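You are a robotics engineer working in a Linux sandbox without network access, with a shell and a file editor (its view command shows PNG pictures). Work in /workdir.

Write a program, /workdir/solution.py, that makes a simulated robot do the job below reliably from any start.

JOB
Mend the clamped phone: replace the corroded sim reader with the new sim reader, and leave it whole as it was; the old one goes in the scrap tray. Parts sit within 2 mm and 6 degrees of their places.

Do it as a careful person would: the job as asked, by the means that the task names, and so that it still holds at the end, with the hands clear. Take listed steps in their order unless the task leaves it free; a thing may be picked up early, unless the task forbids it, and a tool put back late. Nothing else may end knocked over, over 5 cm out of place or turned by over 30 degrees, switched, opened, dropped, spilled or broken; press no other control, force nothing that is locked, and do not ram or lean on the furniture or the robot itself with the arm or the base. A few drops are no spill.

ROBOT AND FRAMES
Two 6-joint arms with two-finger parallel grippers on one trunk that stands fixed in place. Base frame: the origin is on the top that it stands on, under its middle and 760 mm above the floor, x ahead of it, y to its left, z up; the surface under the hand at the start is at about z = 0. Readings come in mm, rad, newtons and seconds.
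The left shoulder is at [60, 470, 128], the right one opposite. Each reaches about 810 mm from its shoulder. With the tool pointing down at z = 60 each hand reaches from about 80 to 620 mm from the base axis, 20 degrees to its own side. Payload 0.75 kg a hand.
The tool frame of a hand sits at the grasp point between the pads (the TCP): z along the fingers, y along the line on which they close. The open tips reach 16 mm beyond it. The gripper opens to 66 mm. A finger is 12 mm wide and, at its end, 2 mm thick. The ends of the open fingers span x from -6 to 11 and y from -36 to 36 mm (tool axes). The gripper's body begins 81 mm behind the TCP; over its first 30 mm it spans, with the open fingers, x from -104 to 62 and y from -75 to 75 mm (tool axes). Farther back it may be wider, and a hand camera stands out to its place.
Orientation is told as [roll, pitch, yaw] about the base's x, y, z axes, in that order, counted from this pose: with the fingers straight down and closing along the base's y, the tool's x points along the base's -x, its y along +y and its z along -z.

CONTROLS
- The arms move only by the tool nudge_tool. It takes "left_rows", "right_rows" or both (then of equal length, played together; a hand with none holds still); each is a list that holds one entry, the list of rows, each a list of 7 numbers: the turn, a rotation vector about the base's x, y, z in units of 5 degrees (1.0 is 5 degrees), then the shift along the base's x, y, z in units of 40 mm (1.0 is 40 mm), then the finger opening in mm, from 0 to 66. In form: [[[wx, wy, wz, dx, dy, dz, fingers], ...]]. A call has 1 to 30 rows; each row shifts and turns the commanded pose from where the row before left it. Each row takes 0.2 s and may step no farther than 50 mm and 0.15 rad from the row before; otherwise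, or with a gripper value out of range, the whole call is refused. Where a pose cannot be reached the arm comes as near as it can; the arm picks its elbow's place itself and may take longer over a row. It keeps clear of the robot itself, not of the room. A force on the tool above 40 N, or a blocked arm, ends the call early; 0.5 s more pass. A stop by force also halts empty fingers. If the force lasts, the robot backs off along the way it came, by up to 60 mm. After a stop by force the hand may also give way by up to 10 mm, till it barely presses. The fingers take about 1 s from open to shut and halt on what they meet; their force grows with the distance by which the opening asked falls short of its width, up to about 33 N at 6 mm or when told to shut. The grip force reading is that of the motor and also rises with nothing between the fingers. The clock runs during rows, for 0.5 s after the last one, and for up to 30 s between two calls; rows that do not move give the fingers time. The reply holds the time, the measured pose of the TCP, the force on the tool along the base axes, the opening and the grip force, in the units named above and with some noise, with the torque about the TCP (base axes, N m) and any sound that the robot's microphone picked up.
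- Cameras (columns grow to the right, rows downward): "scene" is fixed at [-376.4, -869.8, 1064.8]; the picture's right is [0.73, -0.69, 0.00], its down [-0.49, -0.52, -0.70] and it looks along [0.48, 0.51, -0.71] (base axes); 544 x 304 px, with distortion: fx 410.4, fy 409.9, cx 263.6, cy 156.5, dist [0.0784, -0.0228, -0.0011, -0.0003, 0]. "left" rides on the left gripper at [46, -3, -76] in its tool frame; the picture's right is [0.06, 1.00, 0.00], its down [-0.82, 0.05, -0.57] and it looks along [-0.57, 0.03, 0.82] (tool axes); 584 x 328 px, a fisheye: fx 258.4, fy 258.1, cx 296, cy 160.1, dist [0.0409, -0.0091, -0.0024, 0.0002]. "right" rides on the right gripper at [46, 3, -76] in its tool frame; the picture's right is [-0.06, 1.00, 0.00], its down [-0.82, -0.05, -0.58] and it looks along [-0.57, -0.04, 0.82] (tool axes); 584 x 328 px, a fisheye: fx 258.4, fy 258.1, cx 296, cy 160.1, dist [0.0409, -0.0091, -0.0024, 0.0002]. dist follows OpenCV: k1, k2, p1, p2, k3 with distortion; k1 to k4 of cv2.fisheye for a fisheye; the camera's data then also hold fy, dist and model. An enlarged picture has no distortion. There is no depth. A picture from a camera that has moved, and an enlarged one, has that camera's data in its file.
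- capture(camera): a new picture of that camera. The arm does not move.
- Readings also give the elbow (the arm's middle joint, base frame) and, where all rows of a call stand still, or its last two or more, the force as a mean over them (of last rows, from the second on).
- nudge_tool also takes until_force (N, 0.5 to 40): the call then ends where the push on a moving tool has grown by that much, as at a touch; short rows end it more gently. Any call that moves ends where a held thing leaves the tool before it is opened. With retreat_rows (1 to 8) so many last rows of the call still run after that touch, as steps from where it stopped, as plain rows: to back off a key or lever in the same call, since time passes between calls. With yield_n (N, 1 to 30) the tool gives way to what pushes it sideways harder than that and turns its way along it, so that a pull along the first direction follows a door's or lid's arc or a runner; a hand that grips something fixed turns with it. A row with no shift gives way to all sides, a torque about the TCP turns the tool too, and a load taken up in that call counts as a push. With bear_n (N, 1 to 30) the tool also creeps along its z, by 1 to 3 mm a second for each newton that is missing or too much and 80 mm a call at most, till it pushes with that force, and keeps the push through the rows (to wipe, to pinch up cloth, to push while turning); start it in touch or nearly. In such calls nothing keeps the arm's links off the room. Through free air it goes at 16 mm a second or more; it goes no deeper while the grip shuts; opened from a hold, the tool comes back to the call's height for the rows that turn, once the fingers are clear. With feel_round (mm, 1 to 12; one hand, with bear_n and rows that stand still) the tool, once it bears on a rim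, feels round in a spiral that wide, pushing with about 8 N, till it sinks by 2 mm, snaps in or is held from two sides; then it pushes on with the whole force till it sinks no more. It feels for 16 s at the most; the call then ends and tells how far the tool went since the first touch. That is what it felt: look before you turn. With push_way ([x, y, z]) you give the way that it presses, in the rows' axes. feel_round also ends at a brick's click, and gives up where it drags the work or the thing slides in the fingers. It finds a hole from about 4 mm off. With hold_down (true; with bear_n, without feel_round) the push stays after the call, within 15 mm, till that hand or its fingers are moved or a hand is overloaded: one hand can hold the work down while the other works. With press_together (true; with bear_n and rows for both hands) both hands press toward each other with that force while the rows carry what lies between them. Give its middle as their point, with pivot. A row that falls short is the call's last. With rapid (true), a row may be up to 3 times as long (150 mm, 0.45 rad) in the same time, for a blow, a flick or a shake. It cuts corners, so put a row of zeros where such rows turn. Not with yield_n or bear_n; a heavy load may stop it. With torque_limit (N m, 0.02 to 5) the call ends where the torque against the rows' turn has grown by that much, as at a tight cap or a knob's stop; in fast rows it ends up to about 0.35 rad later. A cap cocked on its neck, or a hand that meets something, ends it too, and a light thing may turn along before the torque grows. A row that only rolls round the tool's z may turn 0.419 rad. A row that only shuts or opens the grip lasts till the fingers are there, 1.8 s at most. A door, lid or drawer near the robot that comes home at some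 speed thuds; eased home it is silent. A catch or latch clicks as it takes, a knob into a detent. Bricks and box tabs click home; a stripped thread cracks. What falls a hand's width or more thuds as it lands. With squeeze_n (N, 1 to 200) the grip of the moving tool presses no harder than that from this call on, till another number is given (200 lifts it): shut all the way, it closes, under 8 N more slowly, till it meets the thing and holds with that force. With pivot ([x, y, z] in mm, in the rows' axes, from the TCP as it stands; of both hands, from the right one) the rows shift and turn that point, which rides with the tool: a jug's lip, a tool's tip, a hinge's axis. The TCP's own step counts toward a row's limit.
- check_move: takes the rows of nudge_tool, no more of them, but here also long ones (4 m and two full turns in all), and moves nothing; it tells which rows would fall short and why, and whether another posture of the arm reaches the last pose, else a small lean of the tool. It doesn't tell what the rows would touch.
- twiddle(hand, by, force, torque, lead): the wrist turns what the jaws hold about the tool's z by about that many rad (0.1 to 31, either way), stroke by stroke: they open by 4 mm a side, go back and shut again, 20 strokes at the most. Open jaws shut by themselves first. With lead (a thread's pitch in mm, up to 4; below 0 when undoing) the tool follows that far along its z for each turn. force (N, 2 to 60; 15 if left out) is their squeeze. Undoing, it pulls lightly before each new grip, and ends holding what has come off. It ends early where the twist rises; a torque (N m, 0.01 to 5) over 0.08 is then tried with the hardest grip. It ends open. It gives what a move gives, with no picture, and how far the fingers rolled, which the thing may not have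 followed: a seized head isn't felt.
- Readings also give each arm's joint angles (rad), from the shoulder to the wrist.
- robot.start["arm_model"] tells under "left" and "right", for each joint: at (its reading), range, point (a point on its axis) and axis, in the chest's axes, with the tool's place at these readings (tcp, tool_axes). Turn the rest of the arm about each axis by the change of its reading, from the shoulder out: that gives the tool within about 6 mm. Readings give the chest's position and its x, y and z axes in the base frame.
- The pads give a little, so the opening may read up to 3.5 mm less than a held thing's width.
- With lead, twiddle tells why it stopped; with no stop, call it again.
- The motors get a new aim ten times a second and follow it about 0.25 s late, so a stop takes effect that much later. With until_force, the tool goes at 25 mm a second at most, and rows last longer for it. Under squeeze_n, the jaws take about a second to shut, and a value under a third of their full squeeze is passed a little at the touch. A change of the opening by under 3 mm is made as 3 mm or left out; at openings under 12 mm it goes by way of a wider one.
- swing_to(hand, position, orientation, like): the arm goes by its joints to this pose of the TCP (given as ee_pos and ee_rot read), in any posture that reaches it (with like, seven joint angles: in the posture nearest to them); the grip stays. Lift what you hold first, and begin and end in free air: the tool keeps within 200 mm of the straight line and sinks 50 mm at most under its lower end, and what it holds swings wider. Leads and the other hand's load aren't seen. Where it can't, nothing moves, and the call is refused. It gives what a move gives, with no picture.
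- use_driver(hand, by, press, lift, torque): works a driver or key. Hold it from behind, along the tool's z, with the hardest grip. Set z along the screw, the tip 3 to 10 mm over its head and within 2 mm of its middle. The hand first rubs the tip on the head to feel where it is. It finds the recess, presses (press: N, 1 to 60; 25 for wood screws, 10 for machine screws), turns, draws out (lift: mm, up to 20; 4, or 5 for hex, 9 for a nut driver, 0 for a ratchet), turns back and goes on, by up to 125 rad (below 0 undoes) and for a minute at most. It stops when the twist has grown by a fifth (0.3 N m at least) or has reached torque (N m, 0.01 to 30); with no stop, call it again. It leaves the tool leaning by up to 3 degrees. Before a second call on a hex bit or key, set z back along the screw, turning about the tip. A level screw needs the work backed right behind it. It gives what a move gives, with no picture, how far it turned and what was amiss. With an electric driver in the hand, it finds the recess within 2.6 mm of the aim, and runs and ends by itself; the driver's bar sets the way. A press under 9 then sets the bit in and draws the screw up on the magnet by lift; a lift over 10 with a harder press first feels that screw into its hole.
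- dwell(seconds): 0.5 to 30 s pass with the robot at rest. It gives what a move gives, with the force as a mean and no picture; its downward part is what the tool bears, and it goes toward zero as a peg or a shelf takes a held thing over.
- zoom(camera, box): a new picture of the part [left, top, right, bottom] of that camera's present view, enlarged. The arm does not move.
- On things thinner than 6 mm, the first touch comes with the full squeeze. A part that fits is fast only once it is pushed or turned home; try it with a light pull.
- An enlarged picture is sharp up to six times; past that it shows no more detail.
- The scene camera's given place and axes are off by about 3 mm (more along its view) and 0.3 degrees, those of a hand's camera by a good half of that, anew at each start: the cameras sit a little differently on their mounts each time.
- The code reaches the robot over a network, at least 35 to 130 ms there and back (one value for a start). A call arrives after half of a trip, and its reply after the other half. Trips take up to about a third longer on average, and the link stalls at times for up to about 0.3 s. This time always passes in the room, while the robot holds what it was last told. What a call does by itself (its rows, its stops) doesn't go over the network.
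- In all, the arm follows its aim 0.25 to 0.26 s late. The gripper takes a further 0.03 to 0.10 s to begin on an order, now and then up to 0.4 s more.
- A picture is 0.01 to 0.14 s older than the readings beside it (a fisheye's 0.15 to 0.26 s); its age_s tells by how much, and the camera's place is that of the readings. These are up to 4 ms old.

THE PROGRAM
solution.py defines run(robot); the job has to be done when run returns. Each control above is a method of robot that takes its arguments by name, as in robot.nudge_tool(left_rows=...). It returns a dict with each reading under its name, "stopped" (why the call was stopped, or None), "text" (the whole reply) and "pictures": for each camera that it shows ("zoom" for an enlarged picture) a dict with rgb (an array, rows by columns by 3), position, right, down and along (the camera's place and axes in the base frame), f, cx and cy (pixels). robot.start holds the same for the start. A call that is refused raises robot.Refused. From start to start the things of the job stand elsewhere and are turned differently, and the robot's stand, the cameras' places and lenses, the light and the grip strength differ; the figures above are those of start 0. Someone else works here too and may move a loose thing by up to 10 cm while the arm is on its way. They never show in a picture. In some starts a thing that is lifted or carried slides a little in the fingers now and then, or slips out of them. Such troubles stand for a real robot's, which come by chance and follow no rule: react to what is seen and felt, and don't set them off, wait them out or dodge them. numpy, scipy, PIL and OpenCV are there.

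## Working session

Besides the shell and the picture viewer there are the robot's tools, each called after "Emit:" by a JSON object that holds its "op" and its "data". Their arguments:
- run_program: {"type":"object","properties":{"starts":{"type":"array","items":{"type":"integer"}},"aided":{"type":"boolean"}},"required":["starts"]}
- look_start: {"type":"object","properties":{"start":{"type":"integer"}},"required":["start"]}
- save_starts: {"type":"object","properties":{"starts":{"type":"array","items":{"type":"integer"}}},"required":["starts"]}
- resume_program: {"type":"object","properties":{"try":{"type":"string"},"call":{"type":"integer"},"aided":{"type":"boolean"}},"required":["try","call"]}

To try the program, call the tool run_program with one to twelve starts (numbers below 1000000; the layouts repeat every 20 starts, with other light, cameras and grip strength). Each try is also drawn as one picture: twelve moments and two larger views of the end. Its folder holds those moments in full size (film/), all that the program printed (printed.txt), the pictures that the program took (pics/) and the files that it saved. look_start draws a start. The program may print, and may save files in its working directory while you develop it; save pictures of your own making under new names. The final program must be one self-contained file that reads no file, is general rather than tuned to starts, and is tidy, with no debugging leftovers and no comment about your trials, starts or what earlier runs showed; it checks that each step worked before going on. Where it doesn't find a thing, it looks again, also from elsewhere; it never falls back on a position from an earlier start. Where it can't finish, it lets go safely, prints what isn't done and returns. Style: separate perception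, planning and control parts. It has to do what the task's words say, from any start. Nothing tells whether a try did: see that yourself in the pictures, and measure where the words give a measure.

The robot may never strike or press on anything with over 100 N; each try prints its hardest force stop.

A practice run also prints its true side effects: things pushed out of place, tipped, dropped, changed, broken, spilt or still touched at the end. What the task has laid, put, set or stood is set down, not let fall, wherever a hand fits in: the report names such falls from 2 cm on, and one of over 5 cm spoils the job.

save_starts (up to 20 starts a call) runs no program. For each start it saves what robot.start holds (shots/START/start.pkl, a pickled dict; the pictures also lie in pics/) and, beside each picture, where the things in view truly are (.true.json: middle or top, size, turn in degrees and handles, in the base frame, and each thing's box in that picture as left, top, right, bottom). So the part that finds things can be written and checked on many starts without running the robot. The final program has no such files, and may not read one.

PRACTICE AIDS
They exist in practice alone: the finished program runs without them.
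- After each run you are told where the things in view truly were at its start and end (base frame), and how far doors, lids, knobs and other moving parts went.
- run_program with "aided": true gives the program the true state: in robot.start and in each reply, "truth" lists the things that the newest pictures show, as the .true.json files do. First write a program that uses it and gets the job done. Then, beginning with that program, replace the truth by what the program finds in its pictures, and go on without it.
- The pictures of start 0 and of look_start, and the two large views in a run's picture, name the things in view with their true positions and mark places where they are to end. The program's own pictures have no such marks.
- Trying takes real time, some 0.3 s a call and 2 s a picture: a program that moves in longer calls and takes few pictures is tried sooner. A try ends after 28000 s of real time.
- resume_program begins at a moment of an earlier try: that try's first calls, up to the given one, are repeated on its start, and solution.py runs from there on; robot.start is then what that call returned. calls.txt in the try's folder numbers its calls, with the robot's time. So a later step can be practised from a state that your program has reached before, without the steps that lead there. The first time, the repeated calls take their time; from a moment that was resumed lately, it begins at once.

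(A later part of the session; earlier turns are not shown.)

```bash
cd /workdir && cat tr.sh; ls runs/043_start71; grep -n "held thing left\|Setback\|Giving" runs/043_start71/trace.txt | cut -c1-200; awk '/#[0-9]* fit cover/{f=1} f' runs/043_start71/trace.txt | cut -c1-190 | head -70
```

```text
#!/bin/bash
# tr.sh run pattern n [width]
grep -v "stops so far: .'\]$" runs/$1/trace.txt | sed -n "/$2/,\$p" | grep -v "raised\|^ *-> \(right\|left\)\|#[0-9]* \(fetch\|lift\|release\)" | sed 's/^ *//; s/ cmd-read \[[^]]*\]//; s/  */ /g; s/\(survey [^]]*\] [-0-9.]*\) .*</\1 </' | cut -c1-${4:-150} | head -$3
calls.txt
film
film.png
log.pkl
m001.jpg
m001.pkl
m002.jpg
m002.pkl
m003.jpg
m004.jpg
m004.pkl
m005.jpg
m006.jpg
m007.jpg
m008.jpg
m008.pkl
m009.jpg
m009.pkl
m010.jpg
m011.jpg
m011.pkl
m012.jpg
m013.jpg
m014.jpg
m015.jpg
m016.jpg
m016.pkl
m017.jpg
m018.jpg
m018.pkl
m019.jpg
m020.jpg
m021.jpg
m022.jpg
m023.jpg
m024.jpg
m025.jpg
m026.jpg
m027.jpg
m028.jpg
m029.jpg
m030.jpg
m031.jpg
m032.jpg
m033.jpg
m034.jpg
m035.jpg
m036.jpg
m037.jpg
m038.jpg
m039.jpg
m040.jpg
m041.jpg
m042.jpg
m043.jpg
m044.jpg
m045.jpg
m046.jpg
m047.jpg
m048.jpg
m049.jpg
m050.jpg
m051.jpg
m052.jpg
m053.jpg
m054.jpg
m055.jpg
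m056.jpg
m057.jpg
m058.jpg
m059.jpg
m060.jpg
m061.jpg
m062.jpg
m063.jpg
m064.jpg
m065.jpg
m066.jpg
m067.jpg
m067.pkl
m068.jpg
m069.jpg
m069.pkl
m070.jpg
m070.pkl
m071.jpg
m072.jpg
m072.pkl
m073.jpg
m073.pkl
m074.jpg
m074.pkl
m075.jpg
m076.jpg
m076.pkl
m077.jpg
m077.pkl
m078.jpg
m078.pkl
m079.jpg
m079.pkl
m080.jpg
m080.pkl
m081.jpg
m082.jpg
m082.pkl
m083.jpg
m083.pkl
m084.jpg
m084.pkl
m085.jpg
m085.pkl
m086.jpg
m086.pkl
m087.jpg
m087.pkl
m088.jpg
m088.pkl
m089.jpg
m089.pkl
m090.jpg
m090.pkl
m091.jpg
m091.pkl
m092.jpg
m092.pkl
m093.jpg
m093.pkl
m094.jpg
m094.pkl
m095.jpg
m095.pkl
m096.jpg
m096.pkl
m097.jpg
m097.pkl
m098.jpg
m098.pkl
m099.jpg
m099.pkl
m100.jpg
m100.pkl
pics
printed.txt
solution.py
trace.txt
246:      !! [247 t=495] ['stopped in row 6 (right hand): the held thing left the tool; the commanded pose is now the measured one']
247:      ** raised Setback('the right arm was stopped: stopped in row 6 (right hand): the held thing left the tool; the commanded pose is now the measured one')
248:    ** raised Setback('the right arm was stopped: stopped in row 6 (right hand): the held thing left the tool; the commanded pose is now the measured one')
249:Setback: the right arm was stopped: stopped in row 6 (right hand): the held thing left the tool; the commanded pose is now the measured one.
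281:              ** raised Setback('the phone is not where it was')
282:            ** raised Setback('the phone is not where it was')
283:          ** raised Setback('the phone is not where it was')
284:        ** raised Setback('the phone is not where it was')
285:      ** raised Setback('the phone is not where it was')
286:    ** raised Setback('the phone is not where it was')
287:Setback: the phone is not where it was.
311:Giving up, as the phone was not found. Not done: close the cover, take the hands clear.
  #216 fit cover
    #216 look_before_covering
      m061 phone 202 0.97 [-0.02 0.32 -0.19 | -0.3 -0.2 0.0]
           survey [295.84  14.12] -89.02 [-0.2  -0.37 -0.06  2.62 -2.26  1.9 ] <295.8 14.1 0.1 yaw -89.0 tilt 0.5>
    #218 fetch cover <296.0 14.2 24.2 yaw -89.0 tilt 0.5>
      #218 pick_up cover <296.0 14.2 24.2 yaw -89.0 tilt 0.5>
        send right [295.77   6.91  57.18] F [-1.3 -3.3 -0.5] w 60.0 cmd-read [ 5.67  7.46 18.13] L -0.4  
        m062 cover 151 1.0 [1.51 0.44 -0.56 | -0.2 -0.9 0.1]
        #225 grip right cover <185.5 -119.8 3.2 yaw -89.1 tilt 0.0>
          go right ok 1 steps <185.5 -119.8 3.2 yaw -89.1 tilt 0.0> [0.43 0.75 -0.09 | -0.1 -0.0 -0.0] [-2.2 -4.6  1.2]
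          send right [ 186.45 -119.01    2.79] F [-1.6 -3.7  2.4] w 46.8 cmd-read [ 4.99  9.73 14.46] L 0.5  
        #228 lift right cover
          m063 cover 137 1.0 [0.40 0.06 0.14 | -0.1 0.3 -0.1]
               tip in part [ 5.61 -0.07  4.76] [0.17 0.06 0.1 ]
        -> right
      -> right
    #234 lower_into_seat right
      m064 cover 158 0.99 [0.15 0.11 0.13 | 0.0 -0.1 -0.1]
           tip in part [ 5.46 -0.16  4.62] [0.13 0.14 0.17]
      m065 phone 49 0.94 [-0.80 -0.07 -0.70 | 0.2 0.1 -0.3]
      m066 cover 137 1.0 [-0.15 -0.08 -0.09 | -0.0 0.1 0.1]
           tip in part [ 5.61 -0.09  4.73] [0.16 0.03 0.1 ]
      go right ok 3 steps <296.2 8.9 43.0 yaw -88.9 tilt 1.0> [-0.22 0.34 -0.20 | -0.2 0.1 0.1] [-3.  -7.  -0.1]
      sink 7.83 went [0.12 0.81 -4.80 | -0.1 -0.0 -0.0] to [296.07  10.03  38.01] F [-1.9 -2.4  5.2]
      m067 cover NO MATCH
      m068 cover 137 1.0 [0.71 -0.07 -4.46 | -0.2 -3.4 0.1]
           tip in part [ 5.44 -0.07  8.89] [ 0.37  3.42 -0.05]
      !! [247 t=495] ['stopped in row 6 (right hand): the held thing left the tool; the commanded pose is now the measured one']
      ** raised Setback('the right arm was stopped: stopped in row 6 (right hand): the held thing left the tool; the commanded pose is now the measured one')
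    ** raised Setback('the right arm was stopped: stopped in row 6 (right hand): the held thing left the tool; the commanded pose is now the measured one')
Setback: the right arm was stopped: stopped in row 6 (right hand): the held thing left the tool; the commanded pose is now the measured one.
  #247 recover
    send right [294.64  12.19  54.67] F [0.7 1.8 0.7] w 0.0 cmd-read [0.03 0.2  0.  ] L 1.0  
    send right [294.53  12.2   54.76] F [-2.4 -6.  -1.5] w 66.0 cmd-read [ 0.13  0.2  -0.1 ] L 0.3  
  #249 fit cover
    #249 look_before_covering
      #249 find_part cover
        #249 find cover
          m069 cover 121 0.7 [2.06 0.52 0.29 | 0.0 3.9 0.1]
          m070 cover NO MATCH
          m071 cover 172 1.0 [-2.03 -0.51 0.47 | -0.0 -4.2 0.1]
          m072 cover NO MATCH
          m073 cover 121 0.7 [-4.43 0.51 13.27 | 0.0 3.9 0.2]
          m074 cover NO MATCH
          m075 cover 172 1.0 [4.45 -0.50 13.45 | -0.0 -4.2 0.2]
          m076 cover NO MATCH
          m077 cover NO MATCH
          m078 cover NO MATCH
          m079 cover NO MATCH
          m080 cover NO MATCH
      #255 lay_aside cover
        #255 fetch cover <182.9 -112.9 0.0 yaw -89.0 tilt 0.0>
          #255 pick_up cover <182.9 -112.9 0.0 yaw -89.0 tilt 0.0>
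            #255 take_out cover
              send left [290.16 259.01 194.99] F [ 1.1 -1.3  0.9] w 59.1 cmd-read [ 6.36 -7.11 16.59] L 0.9  
              m081 phone 54 0.96 [-0.72 0.67 0.03 | 0.2 0.2 0.0]
                   survey [296.48  14.85] -88.94 [ 0.07 -0.29  0.31 -2.11  0.36  0.27] <296.4 14.9 0.1 yaw -89.1 tilt 0.3>
              go left ok 1 steps <295.8 52.9 20.0 yaw 90.9 tilt 44.7> [-0.74 -0.43 -0.01 | -0.4 -0.0 0.1] [-3.7  4.8  2.6]
              send left [297.76  53.94  18.69] F [ 1.8 -3.  18.2] w 59.1 cmd-read [  6.03 -12.52  19.64] L 18.2 15.2 15.23
              send right [ 284.94 -226.89  188.13] F [-0.8  0.1 -3.1] w 60.0 cmd-read [ 1.18 -3.92 -5.18] L 19.7 15.2 
              m082 phone NO MATCH
              m083 phone NO MATCH
              ** raised Setback('the phone is not where it was')
            ** raised Setback('the phone is not where it was')
          ** raised Setback('the phone is not where it was')
        ** raised Setback('the phone is not where it was')
      ** raised Setback('the phone is not where it was')
    ** raised Setback('the phone is not where it was')
Setback: the phone is not where it was.
  #272 recover
```

View /workdir/runs/043_start71/film.png

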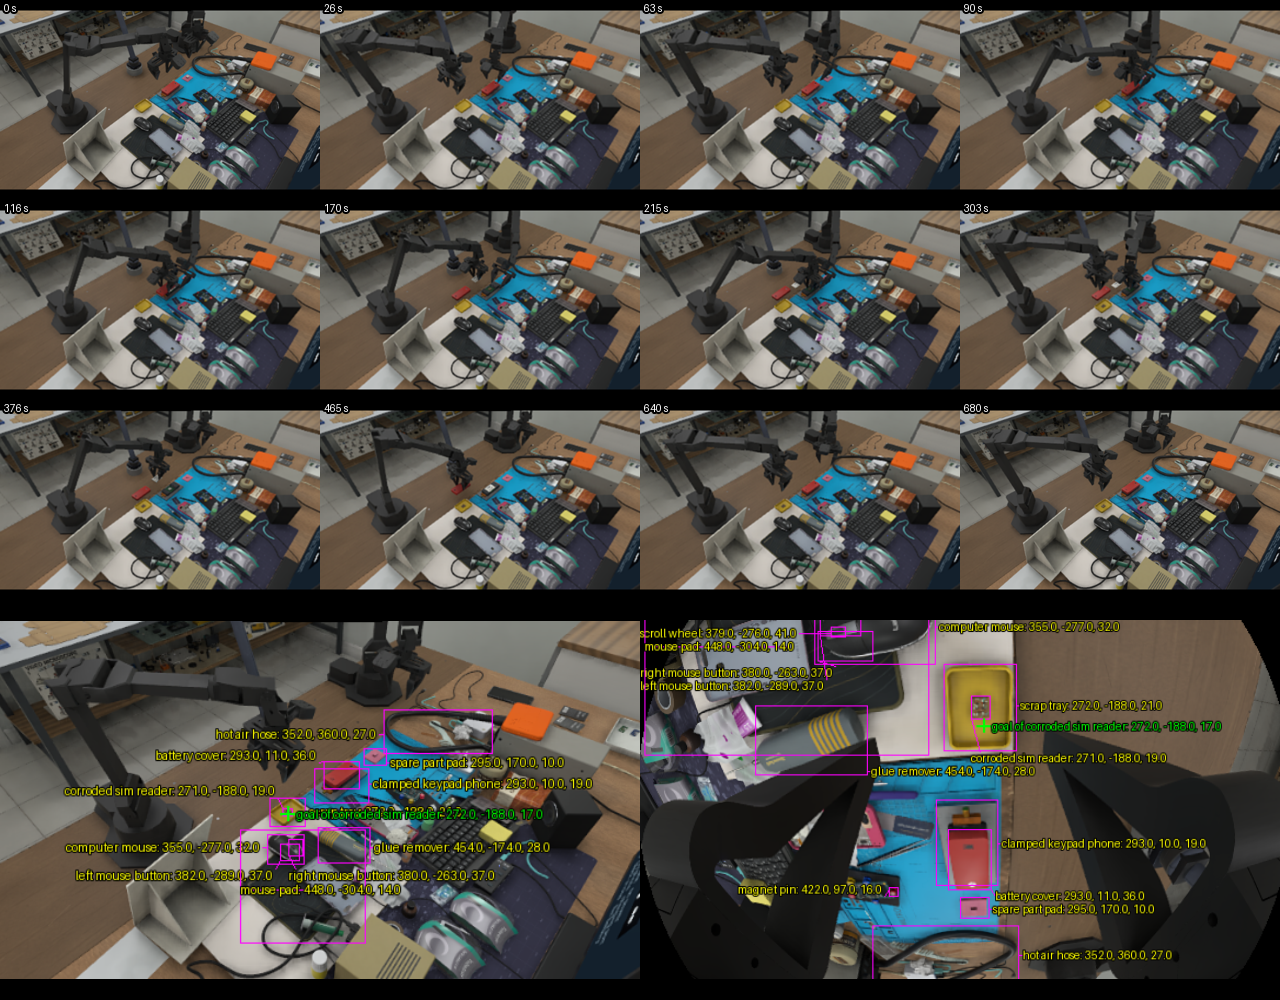

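```bash
cd /workdir && for s in 66 70 72 73; do echo "=== $s"; n=$(grep -n "held thing left" runs/043_start$s/trace.txt | head -1 | cut -d: -f1); sed -n "$((n-14)),$((n+32))p" runs/043_start$s/trace.txt | grep -v "raised Setback\|NO MATCH" | sed 's/^ *//; s/ cmd-read \[[^]]*\]//; s/  */ /g' | cut -c1-130; done
```

```text
=== 66
#73 pick_up battery <245.0 1.6 0.0 yaw -89.0 tilt 0.0>
#73 take_out battery
send right [ 231.7 -118.39 30.31] F [-0.1 -1.2 -4.8] w 47.9 L 20.3 15.4 
m024 phone 207 0.97 [-0.34 -0.08 0.56 | -0.1 0.1 -0.0]
survey [344.34 13.06] -89.13 [ 0.54 0.32 0.05 -0.42 -1.92 1.12] <344.3 13.2 0.3 yaw -89.1 tilt 0.4>
#78 grip right battery <344.4 5.9 32.4 yaw 90.9 tilt 0.0>
go right ok 3 steps <344.4 5.9 32.4 yaw 90.9 tilt 0.0> [-0.04 0.54 0.28 | 0.2 -0.1 0.0] [-5.3 -9. 0.4]
send right [344.37 6.31 32.42] F [ -9.4 -13.1 -0.3] w 34.8 L 21.5 15.4 
send right [344.27 5.96 34.78] F [ 7. 12.2 -4.6] w 34.8 L 21.4 15.4 
send right [344.04 5.42 36.06] F [ 1.8 3.6 -6.7] w 34.8 L 20.7 15.4 
send right [344.72 5.23 42.9 ] F [-0.1 1.4 -4.6] w 34.8 L 21.0 15.4 
#86 lift right battery
m025 battery 73 0.99 [0.50 -0.07 -0.50 | 0.1 -0.3 0.1]
tip in part [-0.5 0.08 2.98] [-0.14 -0.13 -0.13]
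!! [90 t=175] ['stopped in row 5 (right hand): the held thing left the tool; the commanded pose is now the measured one']
Setback: the right arm was stopped: stopped in row 5 (right hand): the held thing left the tool; the commanded pose is now the mea
#90 recover
send right [346.44 -37.95 52.04] F [3.7 5.2 1.9] w 0.0 L 20.7 15.4 
send right [346.57 -37.71 51.96] F [3.6 4.5 1.9] w 65.7 L 21.0 15.4 
send left [345.59 52.57 18.68] F [-5.2 4.2 5.6] w 59.0 L 5.6 1.0
#94 lay_aside battery
#94 fetch battery <244.5 1.7 0.0 yaw -89.1 tilt 0.0>
#94 pick_up battery <244.5 1.7 0.0 yaw -89.1 tilt 0.0>
#94 find_part battery
#94 find battery
m026 battery 85 0.99 [3.41 0.03 6.51 | 0.6 -0.2 1.0]
m027 battery 85 0.99 [11.87 0.52 19.46 | 0.6 -0.2 1.0]
send right [349.07 -73.79 120.88] F [ 6.2 7.9 -1.1] w 47.7 L -1.1 
m028 battery 86 1.0 [-0.41 -0.40 0.58 | 0.1 0.1 -0.0]
#106 grip right battery <345.0 -30.9 37.3 yaw -89.0 tilt 0.0>
go right ok 2 steps <345.0 -30.9 37.3 yaw -89.0 tilt 0.0> [0.04 0.04 -0.35 | -0.2 0.1 -0.0] [ -7.8 -11.5 -1.2]
send right [344.83 -31.35 37.03] F [ -6.6 -11.2 -0.6] w 34.8 L -0.2 
#110 lift right battery
m029 battery 69 0.93 [-0.35 0.14 0.11 | 0.2 0.4 0.1]
tip in part [ 0.34 -0.11 1.74] [-0.96 -0.32 -0.06]
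-> right
-> right
#113 set_down right <244.5 1.7 0.0 yaw -89.1 tilt 0.0>
m030 battery 69 0.93 [0.00 -0.03 0.10 | -0.0 0.0 0.0]
tip in part [ 0.33 -0.08 1.64] [-0.96 -0.35 -0.07]
sink 5.93 went [0.15 -0.17 -4.02 | -0.5 0.2 -0.1] to [245.19 -0.86 2.55] F [-2.7 -6.1 2.9]
#119 release right
send right [245.19 -1.06 2.65] F [1.5 3. 0.7] w 44.8 L -0.8 
=== 70
m049 battery 86 1.0 [2.15 1.31 0.28 | 0.5 -0.7 0.1]
#191 grip right battery <200.6 -0.0 2.1 yaw -89.5 tilt 0.0>
go right ok 1 steps <200.6 -0.0 2.1 yaw -89.5 tilt 0.0> [-0.21 -0.32 0.31 | 0.2 0.1 -0.0] [-2.7 -8.7 0.6]
send right [200.67 -0.63 2.32] F [-1.8 -5.6 1.6] w 34.7 L 0.3 
#194 lift right battery
m050 battery 69 0.93 [-0.69 0.08 0.04 | 0.2 -0.0 -0.1]
tip in part [ 0.7 -0.04 2.48] [-0.71 0.19 0.1 ]
-> right
-> right
#197 lower_into_seat right
m051 battery 72 0.99 [0.08 -0.00 0.04 | -0.3 -0.1 -0.0]
tip in part [ 0.62 -0.05 2.43] [-0.46 0.28 0.15]
m052 phone 91 0.99 [1.27 0.33 0.16 | -0.1 -0.3 -0.1]
survey [300.24 8.94] -89.35 [-1.15 -0.28 0.47 2.62 -1.72 0.23] <300.2 9.0 0.2 yaw -89.3 tilt 0.3>
!! [203 t=444] ['stopped in row 7 (right hand): the held thing left the tool; the commanded pose is now the measured one']
Setback: the right arm was stopped: stopped in row 7 (right hand): the held thing left the tool; the commanded pose is now the mea
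#203 recover
send right [298.8 2.91 47.43] F [-2.7 -6. -0.9] w 0.0 L 1.5 
send right [299.17 3.58 47.03] F [3.8 6.7 1.8] w 66.0 L 0.6 
#205 fit battery
#205 fetch battery <300.4 2.0 30.1 yaw -89.3 tilt 0.3>
#205 pick_up battery <300.4 2.0 30.1 yaw -89.3 tilt 0.3>
#205 find_part battery
#205 find battery
m053 battery 86 1.0 [0.86 0.02 3.34 | 1.2 1.6 -2.5]
m054 battery 86 1.0 [8.76 -0.48 16.21 | 1.2 1.5 -2.5]
#210 take_out battery
send left [294.98 252.62 193.91] F [ 0.9 -1.8 1.4] w 58.9 L 1.4 
m055 phone 113 0.88 [-1.07 0.36 -0.65 | -0.2 0.7 -0.0]
survey [301.3 9.21] -89.49 [-0.1 0.36 -0.45 -0.65 -1.51 1.3 ] <301.3 9.4 -0.1 yaw -89.5 tilt 0.4>
go left ok 1 steps <301.0 47.4 19.8 yaw 90.5 tilt 44.7> [-1.25 -0.78 0.77 | -0.4 -0.0 -0.4] [-3.4 3.1 2.5]
send left [301.68 49.03 18.65] F [ 0.6 -2.1 19.8] w 58.9 L 19.8 15.3 15.29
send right [ 287.28 -234.9 187.31] F [ 0. -0.8 -2.7] w 48.0 L 21.2 15.3 
m056 phone 103 0.97 [-1.00 -0.81 0.20 | 0.1 -0.0 0.1]
survey [300.4 10.12] -89.47 [-1.18 -0.28 0.47 2.58 -1.68 0.38] <300.4 10.2 0.1 yaw -89.5 tilt 0.3>
m057 battery 86 1.0 [-1.13 -0.91 2.17 | 1.1 4.5 1.8]
m058 battery 86 1.0 [-0.32 0.73 0.77 | -0.1 3.2 -0.2]
#225 grip right battery <299.6 4.1 34.3 yaw 92.4 tilt 0.0>
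go right ok 1 steps <299.6 4.1 34.3 yaw 92.4 tilt 0.0> [0.64 0.02 -0.12 | 0.0 -0.0 -0.1] [-3.3 -5.3 0.2]
send right [300.24 4.37 34.1 ] F [-4.1 -6.8 2.6] w 34.7 L 21.1 15.3 
send right [300.43 4.65 37.94] F [ 2.6 5.3 -4.6] w 34.7 L 20.9 15.3 
send right [300.17 3.56 40.39] F [-0.3 0.5 -4.6] w 34.7 L 21.1 15.3 
send right [300.55 3.28 44.28] F [ 0.6 1.7 -5.2] w 34.7 L 20.9 15.3 
#231 lift right battery
m059 battery 74 1.0 [0.74 -0.01 -0.17 | -0.1 -0.1 -0.6]
=== 72
m028 phone 129 0.97 [-0.01 -0.12 0.22 | -0.0 -0.1 -0.0]
survey [343.51 -43.02] -90.82 [-1.81 0.01 -0.01 2.04 2.25 -1.55] <343.5 -42.9 0.2 yaw -90.8 tilt 0.3>
#104 grip right old SIM reader <343.4 -50.1 27.7 yaw 89.2 tilt 0.0>
go right ok 2 steps <343.4 -50.1 27.7 yaw 89.2 tilt 0.0> [-0.17 0.06 -0.26 | 0.0 -0.1 -0.2] [-5. -6.5 0.2]
send right [343.53 -50.71 26.01] F [-6.9 -9.4 0.2] w 18.9 L 20.8 15.6 
send right [343.64 -50.38 26.11] F [-5.6 -8.7 -0.1] w 27.6 L 20.9 15.6 
go right ok 3 steps <343.4 -50.1 28.2 yaw 89.2 tilt 0.0> [-0.74 -0.01 -0.14 | 0.0 0.0 -0.1] [-5. -7.6 0.6]
send right [343.87 -50.45 27.88] F [-5.2 -7.9 2.3] w 14.7 L 20.0 15.6 
!! [114 t=231] ['heard: pop']
send right [343.96 -50.92 30.58] F [ 0.7 -0.2 -5.6] w 14.7 L 20.4 15.6 
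send right [344.1 -50.8 34.79] F [ 0.4 1. -6.8] w 14.7 L 20.3 15.6 
#115 lift right old SIM reader
m029 old SIM reader 82 0.91 [-0.38 0.02 -0.05 | 0.2 -0.5 -0.0]
tip in part [ 0.39 -0.01 2.91] [-0.08 0.19 0. ]
!! [119 t=238] ['stopped in row 5 (right hand): the held thing left the tool; the commanded pose is now the measured one']
Setback: the right arm was stopped: stopped in row 5 (right hand): the held thing left the tool; the commanded pose is now the mea
#119 recover
send right [345.98 -93.7 52.26] F [-2.9 -3.5 -1. ] w 0.0 L 21.0 15.6 
send right [346.57 -93.51 52.24] F [-2.5 -2.9 -1.3] w 66.1 L 21.1 15.6 
send left [345.21 -2.71 18.78] F [-5.7 6.3 5.7] w 59.1 L 5.7 1.0
#123 scrap old SIM reader
#123 find_part old SIM reader
#123 find old SIM reader
m031 old SIM reader 89 0.99 [5.38 -5.27 27.48 | -0.2 -36.2 -0.7]
#139 fetch old SIM reader <333.8 -235.4 16.4 yaw -90.8 tilt 0.0>
#139 pick_up old SIM reader <333.8 -235.4 16.4 yaw -90.8 tilt 0.0>
send left [291.82 198.43 191.68] F [ 3.3 -3.5 2.3] w 28.0 L 2.3 
m032 old SIM reader 90 1.0 [-0.04 0.46 1.73 | 0.0 -0.3 0.1]
#145 grip left old SIM reader <344.2 -70.6 32.9 yaw 89.4 tilt 36.5>
go left ok 1 steps <344.2 -70.6 32.9 yaw 89.4 tilt 36.5> [-0.17 0.27 -0.15 | 0.0 0.1 -0.2] [-4.6 6.1 0.9]
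send left [344.39 -69.66 32.69] F [-7.2 9.5 0.4] w 14.7 L 0.4 
#148 lift left old SIM reader
m033 old SIM reader 82 0.91 [1.12 0.15 -0.34 | 0.3 -0.7 0.3]
tip in part [-1.17 -0.13 2.73] [-0.29 0.66 -0.27]
-> left
#151 set_down left <244.6 38.5 0.0 yaw -90.8 tilt 0.0>
m034 old SIM reader 83 0.92 [0.02 0.01 -0.04 | 0.0 -0.0 -0.0]
tip in part [-1.19 -0.14 2.78] [-0.34 0.69 -0.25]
sink 5.64 went [0.59 0.53 -4.12 | 0.5 0.1 -0.1] to [244.53 42.04 3.3 ] F [-4.9 10.3 4.7]
#157 release left
send left [244.32 42.41 3.41] F [-1.9 1.6 -1.1] w 24.8 L -1.1 
m035 old SIM reader 90 1.0 [-0.43 -0.58 -0.29 | 0.2 -0.4 0.0]
#161 pick_up old SIM reader <333.8 -235.4 16.4 yaw -90.8 tilt 0.0>
send right [ 289.98 -284.94 184.47] F [1.3 1.1 1. ] w 28.0 L 1.5 
=== 73
#225 grip right cover <245.3 -124.4 4.3 yaw -89.9 tilt 0.0>
go right ok 1 steps <245.3 -124.4 4.3 yaw -89.9 tilt 0.0> [0.83 0.34 0.21 | -0.3 0.1 -0.1] [-2.5 -6.4 -0.2]
send right [ 246.29 -123.75 4.47] F [-1. 0.7 3.3] w 47.1 L 0.1 
#228 lift right cover
m063 cover 137 1.0 [0.50 0.10 -0.17 | 0.0 0.4 0.1]
tip in part [ 5.5 -0.08 5.38] [-0.31 -0.03 -0.07]
-> right
-> right
#232 lower_into_seat right
m064 cover 144 0.9 [0.74 -0.00 -6.00 | -0.1 -3.3 -0.2]
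tip in part [ 5.41 -0.09 11.09] [-0.17 3.26 0.1 ]
m065 phone 43 0.93 [-0.49 0.13 0.16 | 0.2 0.2 -0.2]
m066 cover 136 0.99 [-0.09 -0.08 -0.11 | -0.2 0.1 0.0]
tip in part [ 5.48 -0.05 11.21] [-0.02 3.13 0.07]
!! [247 t=529] ['stopped in row 10 (right hand): the held thing left the tool; the commanded pose is now the measured one']
Setback: the right arm was stopped: stopped in row 10 (right hand): the held thing left the tool; the commanded pose is now the me
#247 recover
send right [343.91 4.52 49.53] F [4. 7.1 1.2] w 0.0 L 0.3 
send right [344.24 5.05 49.32] F [3.2 5.5 1.2] w 66.0 L -1.0 
#249 fit cover
#249 look_before_covering
#249 find_part cover
#249 find cover
m067 cover 127 0.74 [1.83 0.29 0.81 | -0.2 4.3 0.5]
m069 cover 172 1.0 [-1.81 -0.28 0.92 | 0.2 -4.5 0.5]
m071 cover 127 0.74 [-4.66 0.29 13.79 | -0.2 4.3 0.5]
m073 cover 172 1.0 [4.68 -0.29 13.91 | 0.2 -4.5 0.5]
#254 lay_aside cover
#254 fetch cover <243.4 -116.2 0.0 yaw -89.7 tilt 0.0>
#254 pick_up cover <243.4 -116.2 0.0 yaw -89.7 tilt 0.0>
#254 take_out cover
send left [287.31 246.2 171.38] F [ 0.5 -2.1 1.1] w 59.1 L 1.1 
m079 phone 56 1.0 [0.21 0.23 0.22 | 0.3 0.2 -0.1]
survey [342.87 9.33] -89.72 [-0.1 -0.2 0.08 0.57 -0.05 -0.65] <342.8 9.3 0.2 yaw -89.8 tilt 0.1>
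go left ok 2 steps <342.7 47.3 20.1 yaw 90.2 tilt 44.7> [-0.35 -0.30 0.28 | -0.2 0.1 -0.0] [-4.4 3.4 2.5]
send left [343.1 48.14 18.56] F [ 3.3 -4.3 17.9] w 59.1 L 17.9 15.5 15.46
send right [ 286.34 -233.73 188.46] F [-0.4 0.1 -1.7] w 60.0 L 19.4 15.5 
```

```bash
cd /workdir && for s in 53 64; do echo "=== $s"; n=$(grep -n "^Setback" runs/043_start$s/trace.txt | head -1 | cut -d: -f1); sed -n "$((n-22)),$((n+16))p" runs/043_start$s/trace.txt | grep -v "raised Setback" | sed 's/^ *//; s/ cmd-read \[[^]]*\]//; s/  */ /g' | cut -c1-130; done
```

```text
=== 53
m045 new SIM reader 69 0.96 [-0.04 -0.49 0.11 | 0.1 1.0 0.1]
seat error new SIM reader [0.23 0.21 1.48 | 0.3 0.8 -0.2]
#157 press_home left new SIM reader
send left [343.04 -1.27 50.28] F [ 8.4 -13.9 -0.2] w 0.0 L -0.2 
go left ok 2 steps <342.2 1.9 34.8 yaw 90.2 tilt 0.1> [-0.71 0.43 1.19 | -0.2 -0.1 -0.0] [-3.8 7.4 0.9]
!! [161 t=322] ['heard: snap']
send left [341.16 3.21 30.49] F [ 5.6 -8.4 23.6] w 0.0 L 23.6 20.27
send left [341.24 3.11 30.22] F [-6. 11. 5.1] w 0.0 L 5.1 1.78
send left [341.21 0.1 58.24] F [ 8.6 -15. 0.7] w 27.9 L 0.7 
m046 phone 116 0.99 [-0.08 -0.25 0.28 | -0.2 0.0 -0.1]
survey [342.08 8.92] -89.79 [-0.05 -0.15 0.01 0.56 -0.08 -0.52] <342.0 9.0 0.2 yaw -89.8 tilt 0.2>
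m047 new SIM reader 69 0.96 [0.09 -0.03 0.16 | 0.3 1.1 -0.2]
m048 new SIM reader 69 0.96 [-0.21 -0.32 -0.96 | 0.0 0.7 -0.1]
seat error new SIM reader [0.09 -0.03 0.16 | 0.3 1.1 -0.2]
#167 fit battery
#167 fetch battery <342.2 1.9 30.1 yaw -89.8 tilt 0.2>
#167 pick_up battery <342.2 1.9 30.1 yaw -89.8 tilt 0.2>
send right [ 289.8 -227.73 186.88] F [-1.9 -2. -1.7] w 47.9 L 1.0 
m049 battery NO MATCH
Setback: the battery is not where it was.
#175 recover
#176 fit battery
#176 fetch battery <342.2 1.9 30.1 yaw -89.8 tilt 0.2>
#176 pick_up battery <342.2 1.9 30.1 yaw -89.8 tilt 0.2>
#176 find_part battery
#176 find battery
m050 battery NO MATCH
m051 battery NO MATCH
m052 battery NO MATCH
m053 battery NO MATCH
m054 battery NO MATCH
m055 battery NO MATCH
m056 battery 86 1.0 [-0.59 0.26 -2.56 | 0.4 -0.4 2.0]
send right [232.49 54.5 114.36] F [ -3.2 -11.4 -1.8] w 47.9 L 0.6 
m057 battery 86 1.0 [-0.91 0.05 -0.02 | -0.3 0.8 -0.0]
#196 grip right battery <220.8 84.8 1.6 yaw 91.9 tilt 0.0>
=== 64
m044 new SIM reader 69 0.96 [-0.02 -0.04 0.54 | 0.2 1.1 0.2]
m045 new SIM reader 69 0.96 [0.08 -0.33 0.13 | 0.1 1.3 0.1]
seat error new SIM reader [-0.02 -0.04 0.54 | 0.2 1.1 0.2]
#162 press_home left new SIM reader
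send left [340.57 1.56 51.94] F [ 1.1 -0.6 -5.1] w 0.0 L -5.1 
go left ok 3 steps <338.9 1.3 34.9 yaw 91.2 tilt 0.2> [-0.38 0.12 -0.11 | -0.1 -0.1 -0.1] [-3.4 8.3 0.8]
send left [338.63 1.86 30.33] F [ 4.8 -8.3 24. ] w 0.0 L 24.0 20.26
send left [338.47 1.7 30.45] F [-5.7 10.8 3.6] w 0.0 L 3.6 1.78
send left [338.05 1.16 56.3 ] F [ 1.5 -3.4 -4.9] w 28.1 L -4.9 
m046 phone 128 0.99 [-0.31 0.16 0.04 | -0.0 0.1 -0.0]
survey [338.93 8.53] -88.8 [-2.42 -0.27 -0.59 5.62 3.36 -0.26] <338.9 8.6 0.2 yaw -88.8 tilt 0.2>
m047 new SIM reader 69 0.96 [0.11 0.01 0.18 | 0.2 0.9 0.2]
m048 new SIM reader 69 0.96 [-0.05 0.32 -0.31 | 0.1 0.1 0.0]
seat error new SIM reader [0.11 0.01 0.18 | 0.2 0.9 0.2]
#173 fit battery
#173 fetch battery <339.1 1.4 30.1 yaw -88.8 tilt 0.2>
#173 pick_up battery <339.1 1.4 30.1 yaw -88.8 tilt 0.2>
send right [ 290.26 -227.99 187.17] F [ 0.8 0.8 -0.4] w 47.8 L 1.6 
m049 battery NO MATCH
Setback: the battery is not where it was.
#180 recover
#181 fit battery
#181 fetch battery <339.1 1.4 30.1 yaw -88.8 tilt 0.2>
#181 pick_up battery <339.1 1.4 30.1 yaw -88.8 tilt 0.2>
#181 find_part battery
#181 find battery
m050 battery NO MATCH
m051 battery NO MATCH
m052 battery 66 1.0 [-0.81 0.27 -2.53 | 0.2 -0.2 0.4]
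send right [232.98 51.11 114.3 ] F [-4. -9.7 -1.6] w 47.8 L 0.0 
m053 battery 86 1.0 [-0.39 -0.40 1.85 | -0.1 0.6 0.2]
#202 grip right battery <240.6 73.9 3.5 yaw 90.6 tilt 0.0>
go right ok 2 steps <240.6 73.9 3.5 yaw 90.6 tilt 0.0> [-0.22 -0.03 0.12 | 0.1 0.0 0.1] [ -4.5 -10.6 0.2]
send right [240.72 73.89 3.63] F [-4.1 -8.7 1.6] w 34.7 L 0.0 
#206 lift right battery
m054 battery 73 0.97 [-0.18 -0.04 0.15 | -0.0 -0.1 -0.1]
```

```bash
cd /workdir && cat src/60_things.py src/30_models.py src/40_finding.py
```

```text
# ======================================================================================================
# Perception: where the things are
# ======================================================================================================

# How far a pose may lie from its guess, along and about the thing's own axes.
UNCALIBRATED = (8, 8, 12, 0.06, 0.06, 0.1)
ROUGH = (4, 4, 6, 0.02, 0.02, 0.08)
KNOWN = (2.5, 2.5, 2, 0.008, 0.008, 0.03)
ASKEW = (2, 2, 3, 0.1, 0.1, 0.06)
GRIPPED = (2, 0.7, 1.5, 0.025, 0.08, 0.02)
SLID = (5, 0.7, 4, 0.025, 0.25, 0.02)
FALLEN = (5, 5, 8, 0.25, 0.25, 0.1)

# The heights at which a loose part may lie: on the bench, in the tray or on its pad, and on the phone.
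LEVELS = (2, 15, 28)


class Thing:
    """Something on the bench, known by a model of its edges, and sought by its colour or by its top's pattern.
    While it is `lost`, its `pose` only tells where to begin the search."""

    def __init__(self, name, size, edges, colour=None, pattern=None):
        self.name, self.size, self.edges, self.colour, self.pattern = name, np.array(size), edges, colour, pattern
        self.pose, self.lost = None, True

    def corners(self, margin=0.0):
        return box_corners(*self.size[:2] / 2 + margin, 0, self.size[2])

    def guesses(self, view, camera, around):
        """Poses that the thing may have by a picture, near a given one, best first."""
        return self.guesses_on(view, camera, around, [around[2, 3]])

    def guesses_on(self, view, camera, around, levels):
        height, found = self.size[2] * (0.8 if self.colour else 1), []
        for level in levels:
            plane = shift(*around[:2, 3], level + height)
            if self.colour:
                reach = min(5 * self.size[0], 250)
                patches = find_patches(view, inv(camera) @ plane, reach, self.colour, *self.size[:2])
                found += [(score, plane @ place @ flat_pose(0, 0, 0, turn)) for score, place in patches[:2]
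                          for turn in np.arange(4) * np.pi / 2]
            else:
                score, place = find_pattern(view, inv(camera) @ plane, 75, self.pattern)
                found += [(score, plane @ place)] if score > 0.45 else []
        return [place @ shift(z=-height) for _, place in sorted(found, key=lambda guess: -guess[0])]

    def match(self, view, guess, spread, least=35):
        """Fits the model to a picture, starting from a guess in the camera's frame. None if it doesn't fit."""
        widest = np.clip(1.5 * spread[0] * view.focal[0] / np.linalg.norm(guess[:3, 3]), 8, 40)
        reaches = [*np.round(np.geomspace(widest, 5, 5)), 4, 3]
        best = None
        for x, y, first in ((0, 0, 0), (0, 0, 3), (1, 0, 1), (-1, 0, 1), (0, 1, 1), (0, -1, 1)):
            match = match_edges(view, guess @ shift(x * spread[0], y * spread[1]), self.edges, spread, reaches[first:])
            if best is None or match.worth > best.worth:
                best = match
            if best.share > 0.9:
                break
        return best if best.share > 0.62 and best.agreeing >= least else None


class Part(Thing):
    """A part of the phone. `seat` is its pose in the phone's frame and `grip_at` the place of the finger tips on it.

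    On its way into the seat, it first meets the phone at the height `lead_in`, is guided from `guided` on, and
    sinks to `free_play` or lower without a push. One that goes `either_way` may be turned by half a turn.
    """

    def __init__(self, name, size, edges, seat, grip_at, lead_in, guided, free_play, clicks, either_way=False,
                 underside=None, **looks):
        super().__init__(name, size, edges, **looks)
        self.underside = underside
        self.seat, self.grip_at, self.lead_in, self.guided = shift(*seat), shift(*grip_at), lead_in, guided
        self.free_play, self.clicks, self.either_way = free_play, clicks, either_way
        self.disturbed, self.failed_grips = False, 0

    def guesses(self, view, camera, around):
        return self.guesses_on(view, camera, around, LEVELS)

    def turn_over(self):
        """From now on, it is known by the edges and the colour of its other face."""
        (self.edges, self.colour), self.underside = self.underside, (self.edges, self.colour)

    def learn_looks(self, view, at):
        """Keeps the pattern of its top, seen at a pose in the camera's frame, to know it by later."""
        half, top = np.floor(self.size[:2] / 2 - 0.9), at @ shift(z=self.size[2])
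        fine = flat_view(view, top, *half, 6.0)[0]
        self.pattern = cv2.GaussianBlur(fine, (0, 0), 1.2)[::3, ::3].copy()
        if self.edges is None:
            edges = edges_of_pattern(fine, 6.0, self.size[2])
            self.edges = lambda eye, fine: edges


class Phone(Thing):
    """The phone in its clamp. `stack` holds the parts that are in it, from the bottom up."""

    def __init__(self, stack, spare):
        super().__init__("phone", (156, 74, 38), self._edges)
        self.stack, self.parts = stack, [*stack, spare]

    def note_removal(self, part):
        self.stack = [other for other in self.stack if other is not part]

    def _box(self, part):
        seated = part in self.stack and not part.disturbed
        corners = apply(part.seat, part.corners(0.2)) if seated else apply(inv(self.pose) @ part.pose, part.corners(1))
        return corners.min(0) - 0.5 * UP, corners.max(0) + 0.5 * UP

    def _edges(self, eye, fine):
        loose = [self._box(part) for part in self.parts if part not in self.stack and part.pose is not None]
        edges = phone_edges(eye, fine).unhidden(eye, [self._box(part) for part in self.stack])
        top = self.stack[-1] if self.stack else None
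        if top and top.edges and not top.disturbed:
            edges += top.edges(eye - top.seat[:3, 3], fine).shifted(top.seat[:3, 3])
        return edges.unhidden(eye, loose)

    def guesses(self, view, camera, around):
        if self.stack and self.stack[-1].size[0] > 50:
            top = self.stack[-1]
            return [guess @ inv(top.seat)
                    for guess in top.guesses_on(view, camera, around @ top.seat, [top.seat[2, 3]])]
        plane = shift(*around[:2, 3], 25)
        return [plane @ place @ flat_pose(0, 0, -25, turn) @ shift(-BAY)
                for _, place in find_patches(view, inv(camera) @ plane, 250, is_green, 42, 40)[:1]
                for turn in np.arange(4) * np.pi / 2]


class Sight:
    """Looks at things with a hand's camera, from where the hand is."""

    def __init__(self, phone, hands):
        self.phone = phone
        self.survey = Survey([hand.arm for hand in hands])

    def picture(self, hand, points):
        """A close-up of these points. What the hand holds is measured in it, and then masked."""
        part = hand.held
        if part:
            points = [*points, *apply(hand.held_pose, part.corners())]
        view = hand.eye.close_up(points)
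        if part:
            guess = hand.eye.mount @ hand.hold
            match = part.match(view, guess, GRIPPED) or part.match(view, guess, SLID)
            hand.hold_known = bool(match)
            hand.hold = inv(hand.eye.mount) @ match.pose if match else hand.hold
            view.cover(apply(hand.eye.mount @ hand.hold, part.corners(0.3)))
        return view

    def measure(self, hand, view, thing, guesses, spread):
        """Sets a thing's pose by the guess that a picture bears out best, if it bears out any."""
        matches = [thing.match(view, inv(hand.eye.camera_of(view)) @ guess, spread) for guess in guesses]
        match = max(filter(None, matches), key=lambda match: match.worth, default=None)
        if match:
            if thing is self.phone:
                self.survey.add(hand.eye, view, match)
            thing.pose, thing.lost = hand.eye.camera_of(view) @ match.pose, False
        return bool(match)

    def check(self, hand, thing, spread=KNOWN):
        """A picture that shows a thing at about its last pose, which is set anew; None if it isn't there."""
        view = self.picture(hand, apply(thing.pose, thing.corners(2 * spread[0] + 3)))
        return view if self.measure(hand, view, thing, [thing.pose], spread) else None

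    def confirms(self, hand, thing):
        """Whether the little that shows of a thing is still about where it was."""
        view = self.picture(hand, apply(thing.pose, thing.corners(8)))
        guess = inv(hand.eye.camera_of(view)) @ thing.pose
        match = thing.match(view, guess, KNOWN, least=18)
        return bool(match) and np.hypot(*to_step(inv(guess) @ match.pose)[:2]) < 4.5

    def spot(self, hand, thing, around, spreads):
        """Seeks a thing anywhere in view round a pose."""
        view = hand.eye.wide() if thing.size[0] > 60 else \
            self.picture(hand, apply(shift(*around[:2, 3]), box_corners(70, 70, 0, 30)))
        guesses = thing.guesses(view, hand.eye.camera_of(view), around)
        while guesses:
            near = [guess for guess in guesses if np.linalg.norm((guess - guesses[0])[:2, 3]) < 15]
            guesses = [guess for guess in guesses if not any(guess is other for other in near)]
            view = self.picture(hand, apply(near[0], thing.corners(10)))
            if any(self.measure(hand, view, thing, near, spread) for spread in spreads):
                return True
        return False


# ======================================================================================================
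# Perception: models of the things
# ======================================================================================================
# A thing's frame lies in the middle of its underside, x along its length. The phone's frame lies on the
# bench under its middle, x toward the speaker and the clamp's screw.

RED_FALLS = (1, -1, 0)
GREEN_FALLS = (-0.6, 1.2, -0.6)
ORANGE_FALLS = (1, 0, -1)
YELLOW_FALLS = (0.5, 0.5, -1)
GOLD_FALLS = (1, 0, -0.5)
BROWN_FALLS = (1, -1.4, 0)
GOLD_ON_WHITE = (0, 0, -1)
GREY_ON_BLUE = (1.5, 0, -0.5)
BLACK_ON_GREEN = (0, -1.3, 0)
LIGHT_FALLS = (0.4, 0.4, 0.2)
DARK_FALLS = (-0.33, -0.33, -0.33)

BAY = 7.08
PLATE_TOP = 13.4


def finger_edges(opening):
    """The fingers' outline, in the frame of the point between their tips."""
    sides = []
    for s in (-1, 1):
        pad = s * (opening / 2 - 0.05)
        sides.append(line((4, pad, 0), (-4, pad, 0), (0, -s, 0), DARK_FALLS, 12)
                     + line((-5.36, pad + 0.1 * s, -1), (-12.1, pad + 2 * s, -20), (-1, -s, 0), DARK_FALLS, 12)
                     + line((5.19, pad + 2.08 * s, -1), (8.75, pad + 11.1 * s, -20), (1, 0.3 * s, 1), DARK_FALLS, 12))
    return sides[0] + sides[1]


def finger_bodies(opening):
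    """The corners of a wedge round each finger, in the same frame."""
    corners = np.array([(x + flare * up, opening / 2 + y + lean * up, -up) for up in (0, 60)
                        for x, flare in ((5, 0.22), (-5, -0.37)) for y, lean in ((0, 0.09), (1.7, 0.52))])
    return [corners, corners * (1, -1, 1)]


def phone_edges(eye, fine):
    """The clamp and the bare phone."""
    body, screw = ((-56, -24, 13), (56, 24, 24)), ((65, -5, 13), (79, 5, 24))
    blocks = [((-52, -22, 24), (-20, 22, 36)), ((34, -22, 24), (52, 22, 36)),
              ((-20, -21, 24), (-14, 21, 30)), ((28, -21, 24), (34, 21, 30))]
    plate = rectangle(78.15, 36.72, PLATE_TOP, GREY_ON_BLUE, (40, 24))
    edges = plate.unhidden(eye, [body, screw, ((-66, -17.5, 13), (66, 17.5, 25))])
    edges += rectangle(11.45, 9.45, 26.8, BLACK_ON_GREEN, (12, 12), x=BAY).silhouette(eye, 25.05)
    for s in (-1, 1):
        jaw = rectangle(4.6, 16.67, 24.3, ORANGE_FALLS, (3, 12), x=s * 60.65)
        edges += jaw[~jaw.facing(eye) & (jaw.outward[:, 0] * s > -0.5)].unhidden(eye, [body, screw])
        edges += line((-10, s * 20.05, 25.05), (24, s * 20.05, 25.05), (0, s, 0), GREEN_FALLS, 14)
        for x in (-5, 0, 5) if fine else ():
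            edges += rectangle(1.05, 0.85, 25.2, GOLD_FALLS, (2, 2), x=BAY + x, y=4 * s)
    return edges.unhidden(eye, blocks) + arc(-42.05, 0, 36.15, 3.68, DARK_FALLS, 14)


def cover_edges(eye, fine):
    edges = rectangle(56.0, 23.78, 13.9, RED_FALLS, (36, 16), radius=5.8).silhouette(eye, 0.0)
    edges += arc(-42.36, 0, 14.15, 5.05, (0, 0.7, 0.7), 16)
    for i in range(4) if fine else ():
        edges += rectangle(0.57, 6.06, 13.9, (-1, 0, 0), (1, 4), x=41.96 + (i - 1.5) * 2.43)
    return edges


def battery_edges(eye, fine):
    outline = rectangle(27.08, 18.08, 5.8, LIGHT_FALLS, (20, 16))
    edges = outline[~outline.facing(eye)]
    for y in (6.05, 10.1, 14.15):
        edges += rectangle(1.52, 1.24, 5.8, GOLD_ON_WHITE, (2, 3), x=-24.73, y=y)
    return edges


CONTACTS = [(x, y) for x in (-4.8, 0, 4.8) for y in (-2.88, 2.88)]


def new_reader_edges(eye, fine):
    edges = rectangle(9.88, 7.85, 4.55, LIGHT_FALLS, (3, 3) if fine else (12, 12))
    for x, y in CONTACTS:
        edges += rectangle(0.98, 1.68, 4.6, GOLD_ON_WHITE, (2, 3), x=x, y=y)
    return edges


def overturned_reader_edges(eye, fine):
    return rectangle(10, 8, 4.6, BROWN_FALLS, (16, 14)).silhouette(eye, 0.0)


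def tray_edges(eye, fine):
    return rectangle(40, 30, 16, YELLOW_FALLS, (28, 22), radius=8.3).silhouette(eye, 14)


def box_corners(half_x, half_y, foot, top):
    return np.array([(x, y, z) for x in (-half_x, half_x) for y in (-half_y, half_y) for z in (foot, top)], float)


# ======================================================================================================
# Perception: finding things whose place isn't known
# ======================================================================================================

PATTERN_SCALE = 2.0


def flat_view(view, plane, half_x, half_y, scale):
    """A picture redrawn onto a plane, given in the camera's frame, and which of it was in view."""
    x, y = np.meshgrid(*(np.arange(-half * scale, half * scale + 0.5) / scale for half in (half_x, half_y)))
    points = apply(plane, np.dstack([x, y, np.zeros_like(x)]))
    pixels = view.project(points)
    return view.colours(pixels), view.shows(pixels) & (points[..., 2] > 0)


def is_red(r, g, b):
    return (g < 0.63 * r) & (b < 0.63 * r) & (g < b + 0.13 * r) & (r > 60)


def is_yellow(r, g, b):
    return (b < 0.62 * g) & (g > 0.68 * r) & (g < 1.1 * r) & (r > 70)


def is_brown(r, g, b):
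    return (g > 0.62 * r) & (g < 0.86 * r) & (b > 0.5 * g) & (b < 0.85 * g) & (r > 35)


def is_green(r, g, b):
    return (g > 1.15 * r) & (g > 1.15 * b)


def find_patches(view, plane, reach, has_colour, length, width):
    """Oblong patches of a colour and a size on a plane, best first: how well each fits, and its pose on the plane."""
    picture, shown = flat_view(view, plane, reach, reach, 1.0)
    mask = (has_colour(*picture.transpose(2, 0, 1)) & shown).astype(np.uint8)
    mask = cv2.morphologyEx(mask, cv2.MORPH_OPEN, np.ones((3, 3), np.uint8))
    patches = []
    for outline in cv2.findContours(mask, cv2.RETR_EXTERNAL, cv2.CHAIN_APPROX_SIMPLE)[0]:
        (x, y), sides, angle = cv2.minAreaRect(outline)
        misfit = np.abs(np.log((np.sort(sides) + 1) / (width, length))).max()
        if misfit < 0.35 and cv2.contourArea(outline) > 0.7 * sides[0] * sides[1]:
            yaw = np.radians(angle + (90 if sides[1] > sides[0] else 0))
            patches.append((1 - misfit, flat_pose(x - reach, y - reach, 0, yaw)))
    return sorted(patches, key=lambda patch: -patch[0])


def find_pattern(view, plane, reach, pattern):
    """How well a pattern fits a picture of a plane at best, and its pose on the plane there."""
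    picture, shown = flat_view(view, plane, reach, reach, PATTERN_SCALE)
    picture = cv2.GaussianBlur(picture, (0, 0), 0.8) * shown[..., None]
    picture += np.random.default_rng(0).normal(0, 3, picture.shape).astype(np.float32)
    pattern, middle = cv2.GaussianBlur(pattern, (0, 0), 0.8), reach * PATTERN_SCALE
    best = (-1.0, None)
    for degrees in np.arange(0, 360, 5 if pattern.shape[1] > 50 else 9):
        turned = cv2.warpAffine(picture, cv2.getRotationMatrix2D((middle, middle), float(degrees), 1),
                                picture.shape[1::-1], borderMode=cv2.BORDER_REFLECT)
        _, score, _, corner = cv2.minMaxLoc(cv2.matchTemplate(turned, pattern, cv2.TM_CCOEFF_NORMED))
        place = (np.array(corner) + (np.array(pattern.shape[1::-1]) - 1) / 2 - middle) / PATTERN_SCALE
        place = flat_pose(0, 0, 0, np.radians(degrees)) @ shift(*place)
        if score > best[0] and np.abs(place[:2, 3]).max() < reach:
            best = (score, place)
    return best


def new_reader_pattern():
    """The new reader's top: gold contacts on bright metal."""
    x, y = np.meshgrid(*(np.arange(-half * PATTERN_SCALE, half * PATTERN_SCALE + 0.5) / PATTERN_SCALE
                         for half in (9, 7)))
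    gold = sum((np.abs(x - at_x) < 0.98) & (np.abs(y - at_y) < 1.68) for at_x, at_y in CONTACTS)
    return np.where(gold[..., None], (150, 115, 55), (200, 195, 190)).astype(np.float32)


def edges_of_pattern(picture, scale, z, count=90):
    """Makes a model of the sharpest edges in a picture of a thing's top."""
    slopes = np.stack([cv2.Sobel(cv2.GaussianBlur(picture, (0, 0), 1), -1, *way) for way in ((1, 0), (0, 1))], -2)
    strength = np.linalg.norm(slopes, axis=(-2, -1))
    strength[:3] = strength[-3:] = strength[:, :3] = strength[:, -3:] = 0
    peaks = np.argwhere((strength == cv2.dilate(strength, np.ones((3, 3)))) & (strength > 0))
    rows, columns = peaks[np.argsort(-strength[tuple(peaks.T)])[:count]].T
    across, _, tint = np.linalg.svd(slopes[rows, columns])
    outward = np.c_[across[:, :, 0], np.zeros(len(rows))]
    places = (np.c_[columns, rows] - (np.array(picture.shape[1::-1]) - 1) / 2) / scale
    return Edges(np.c_[places, np.full(len(rows), z)], np.cross(UP, outward), outward, -tint[:, 0])
```

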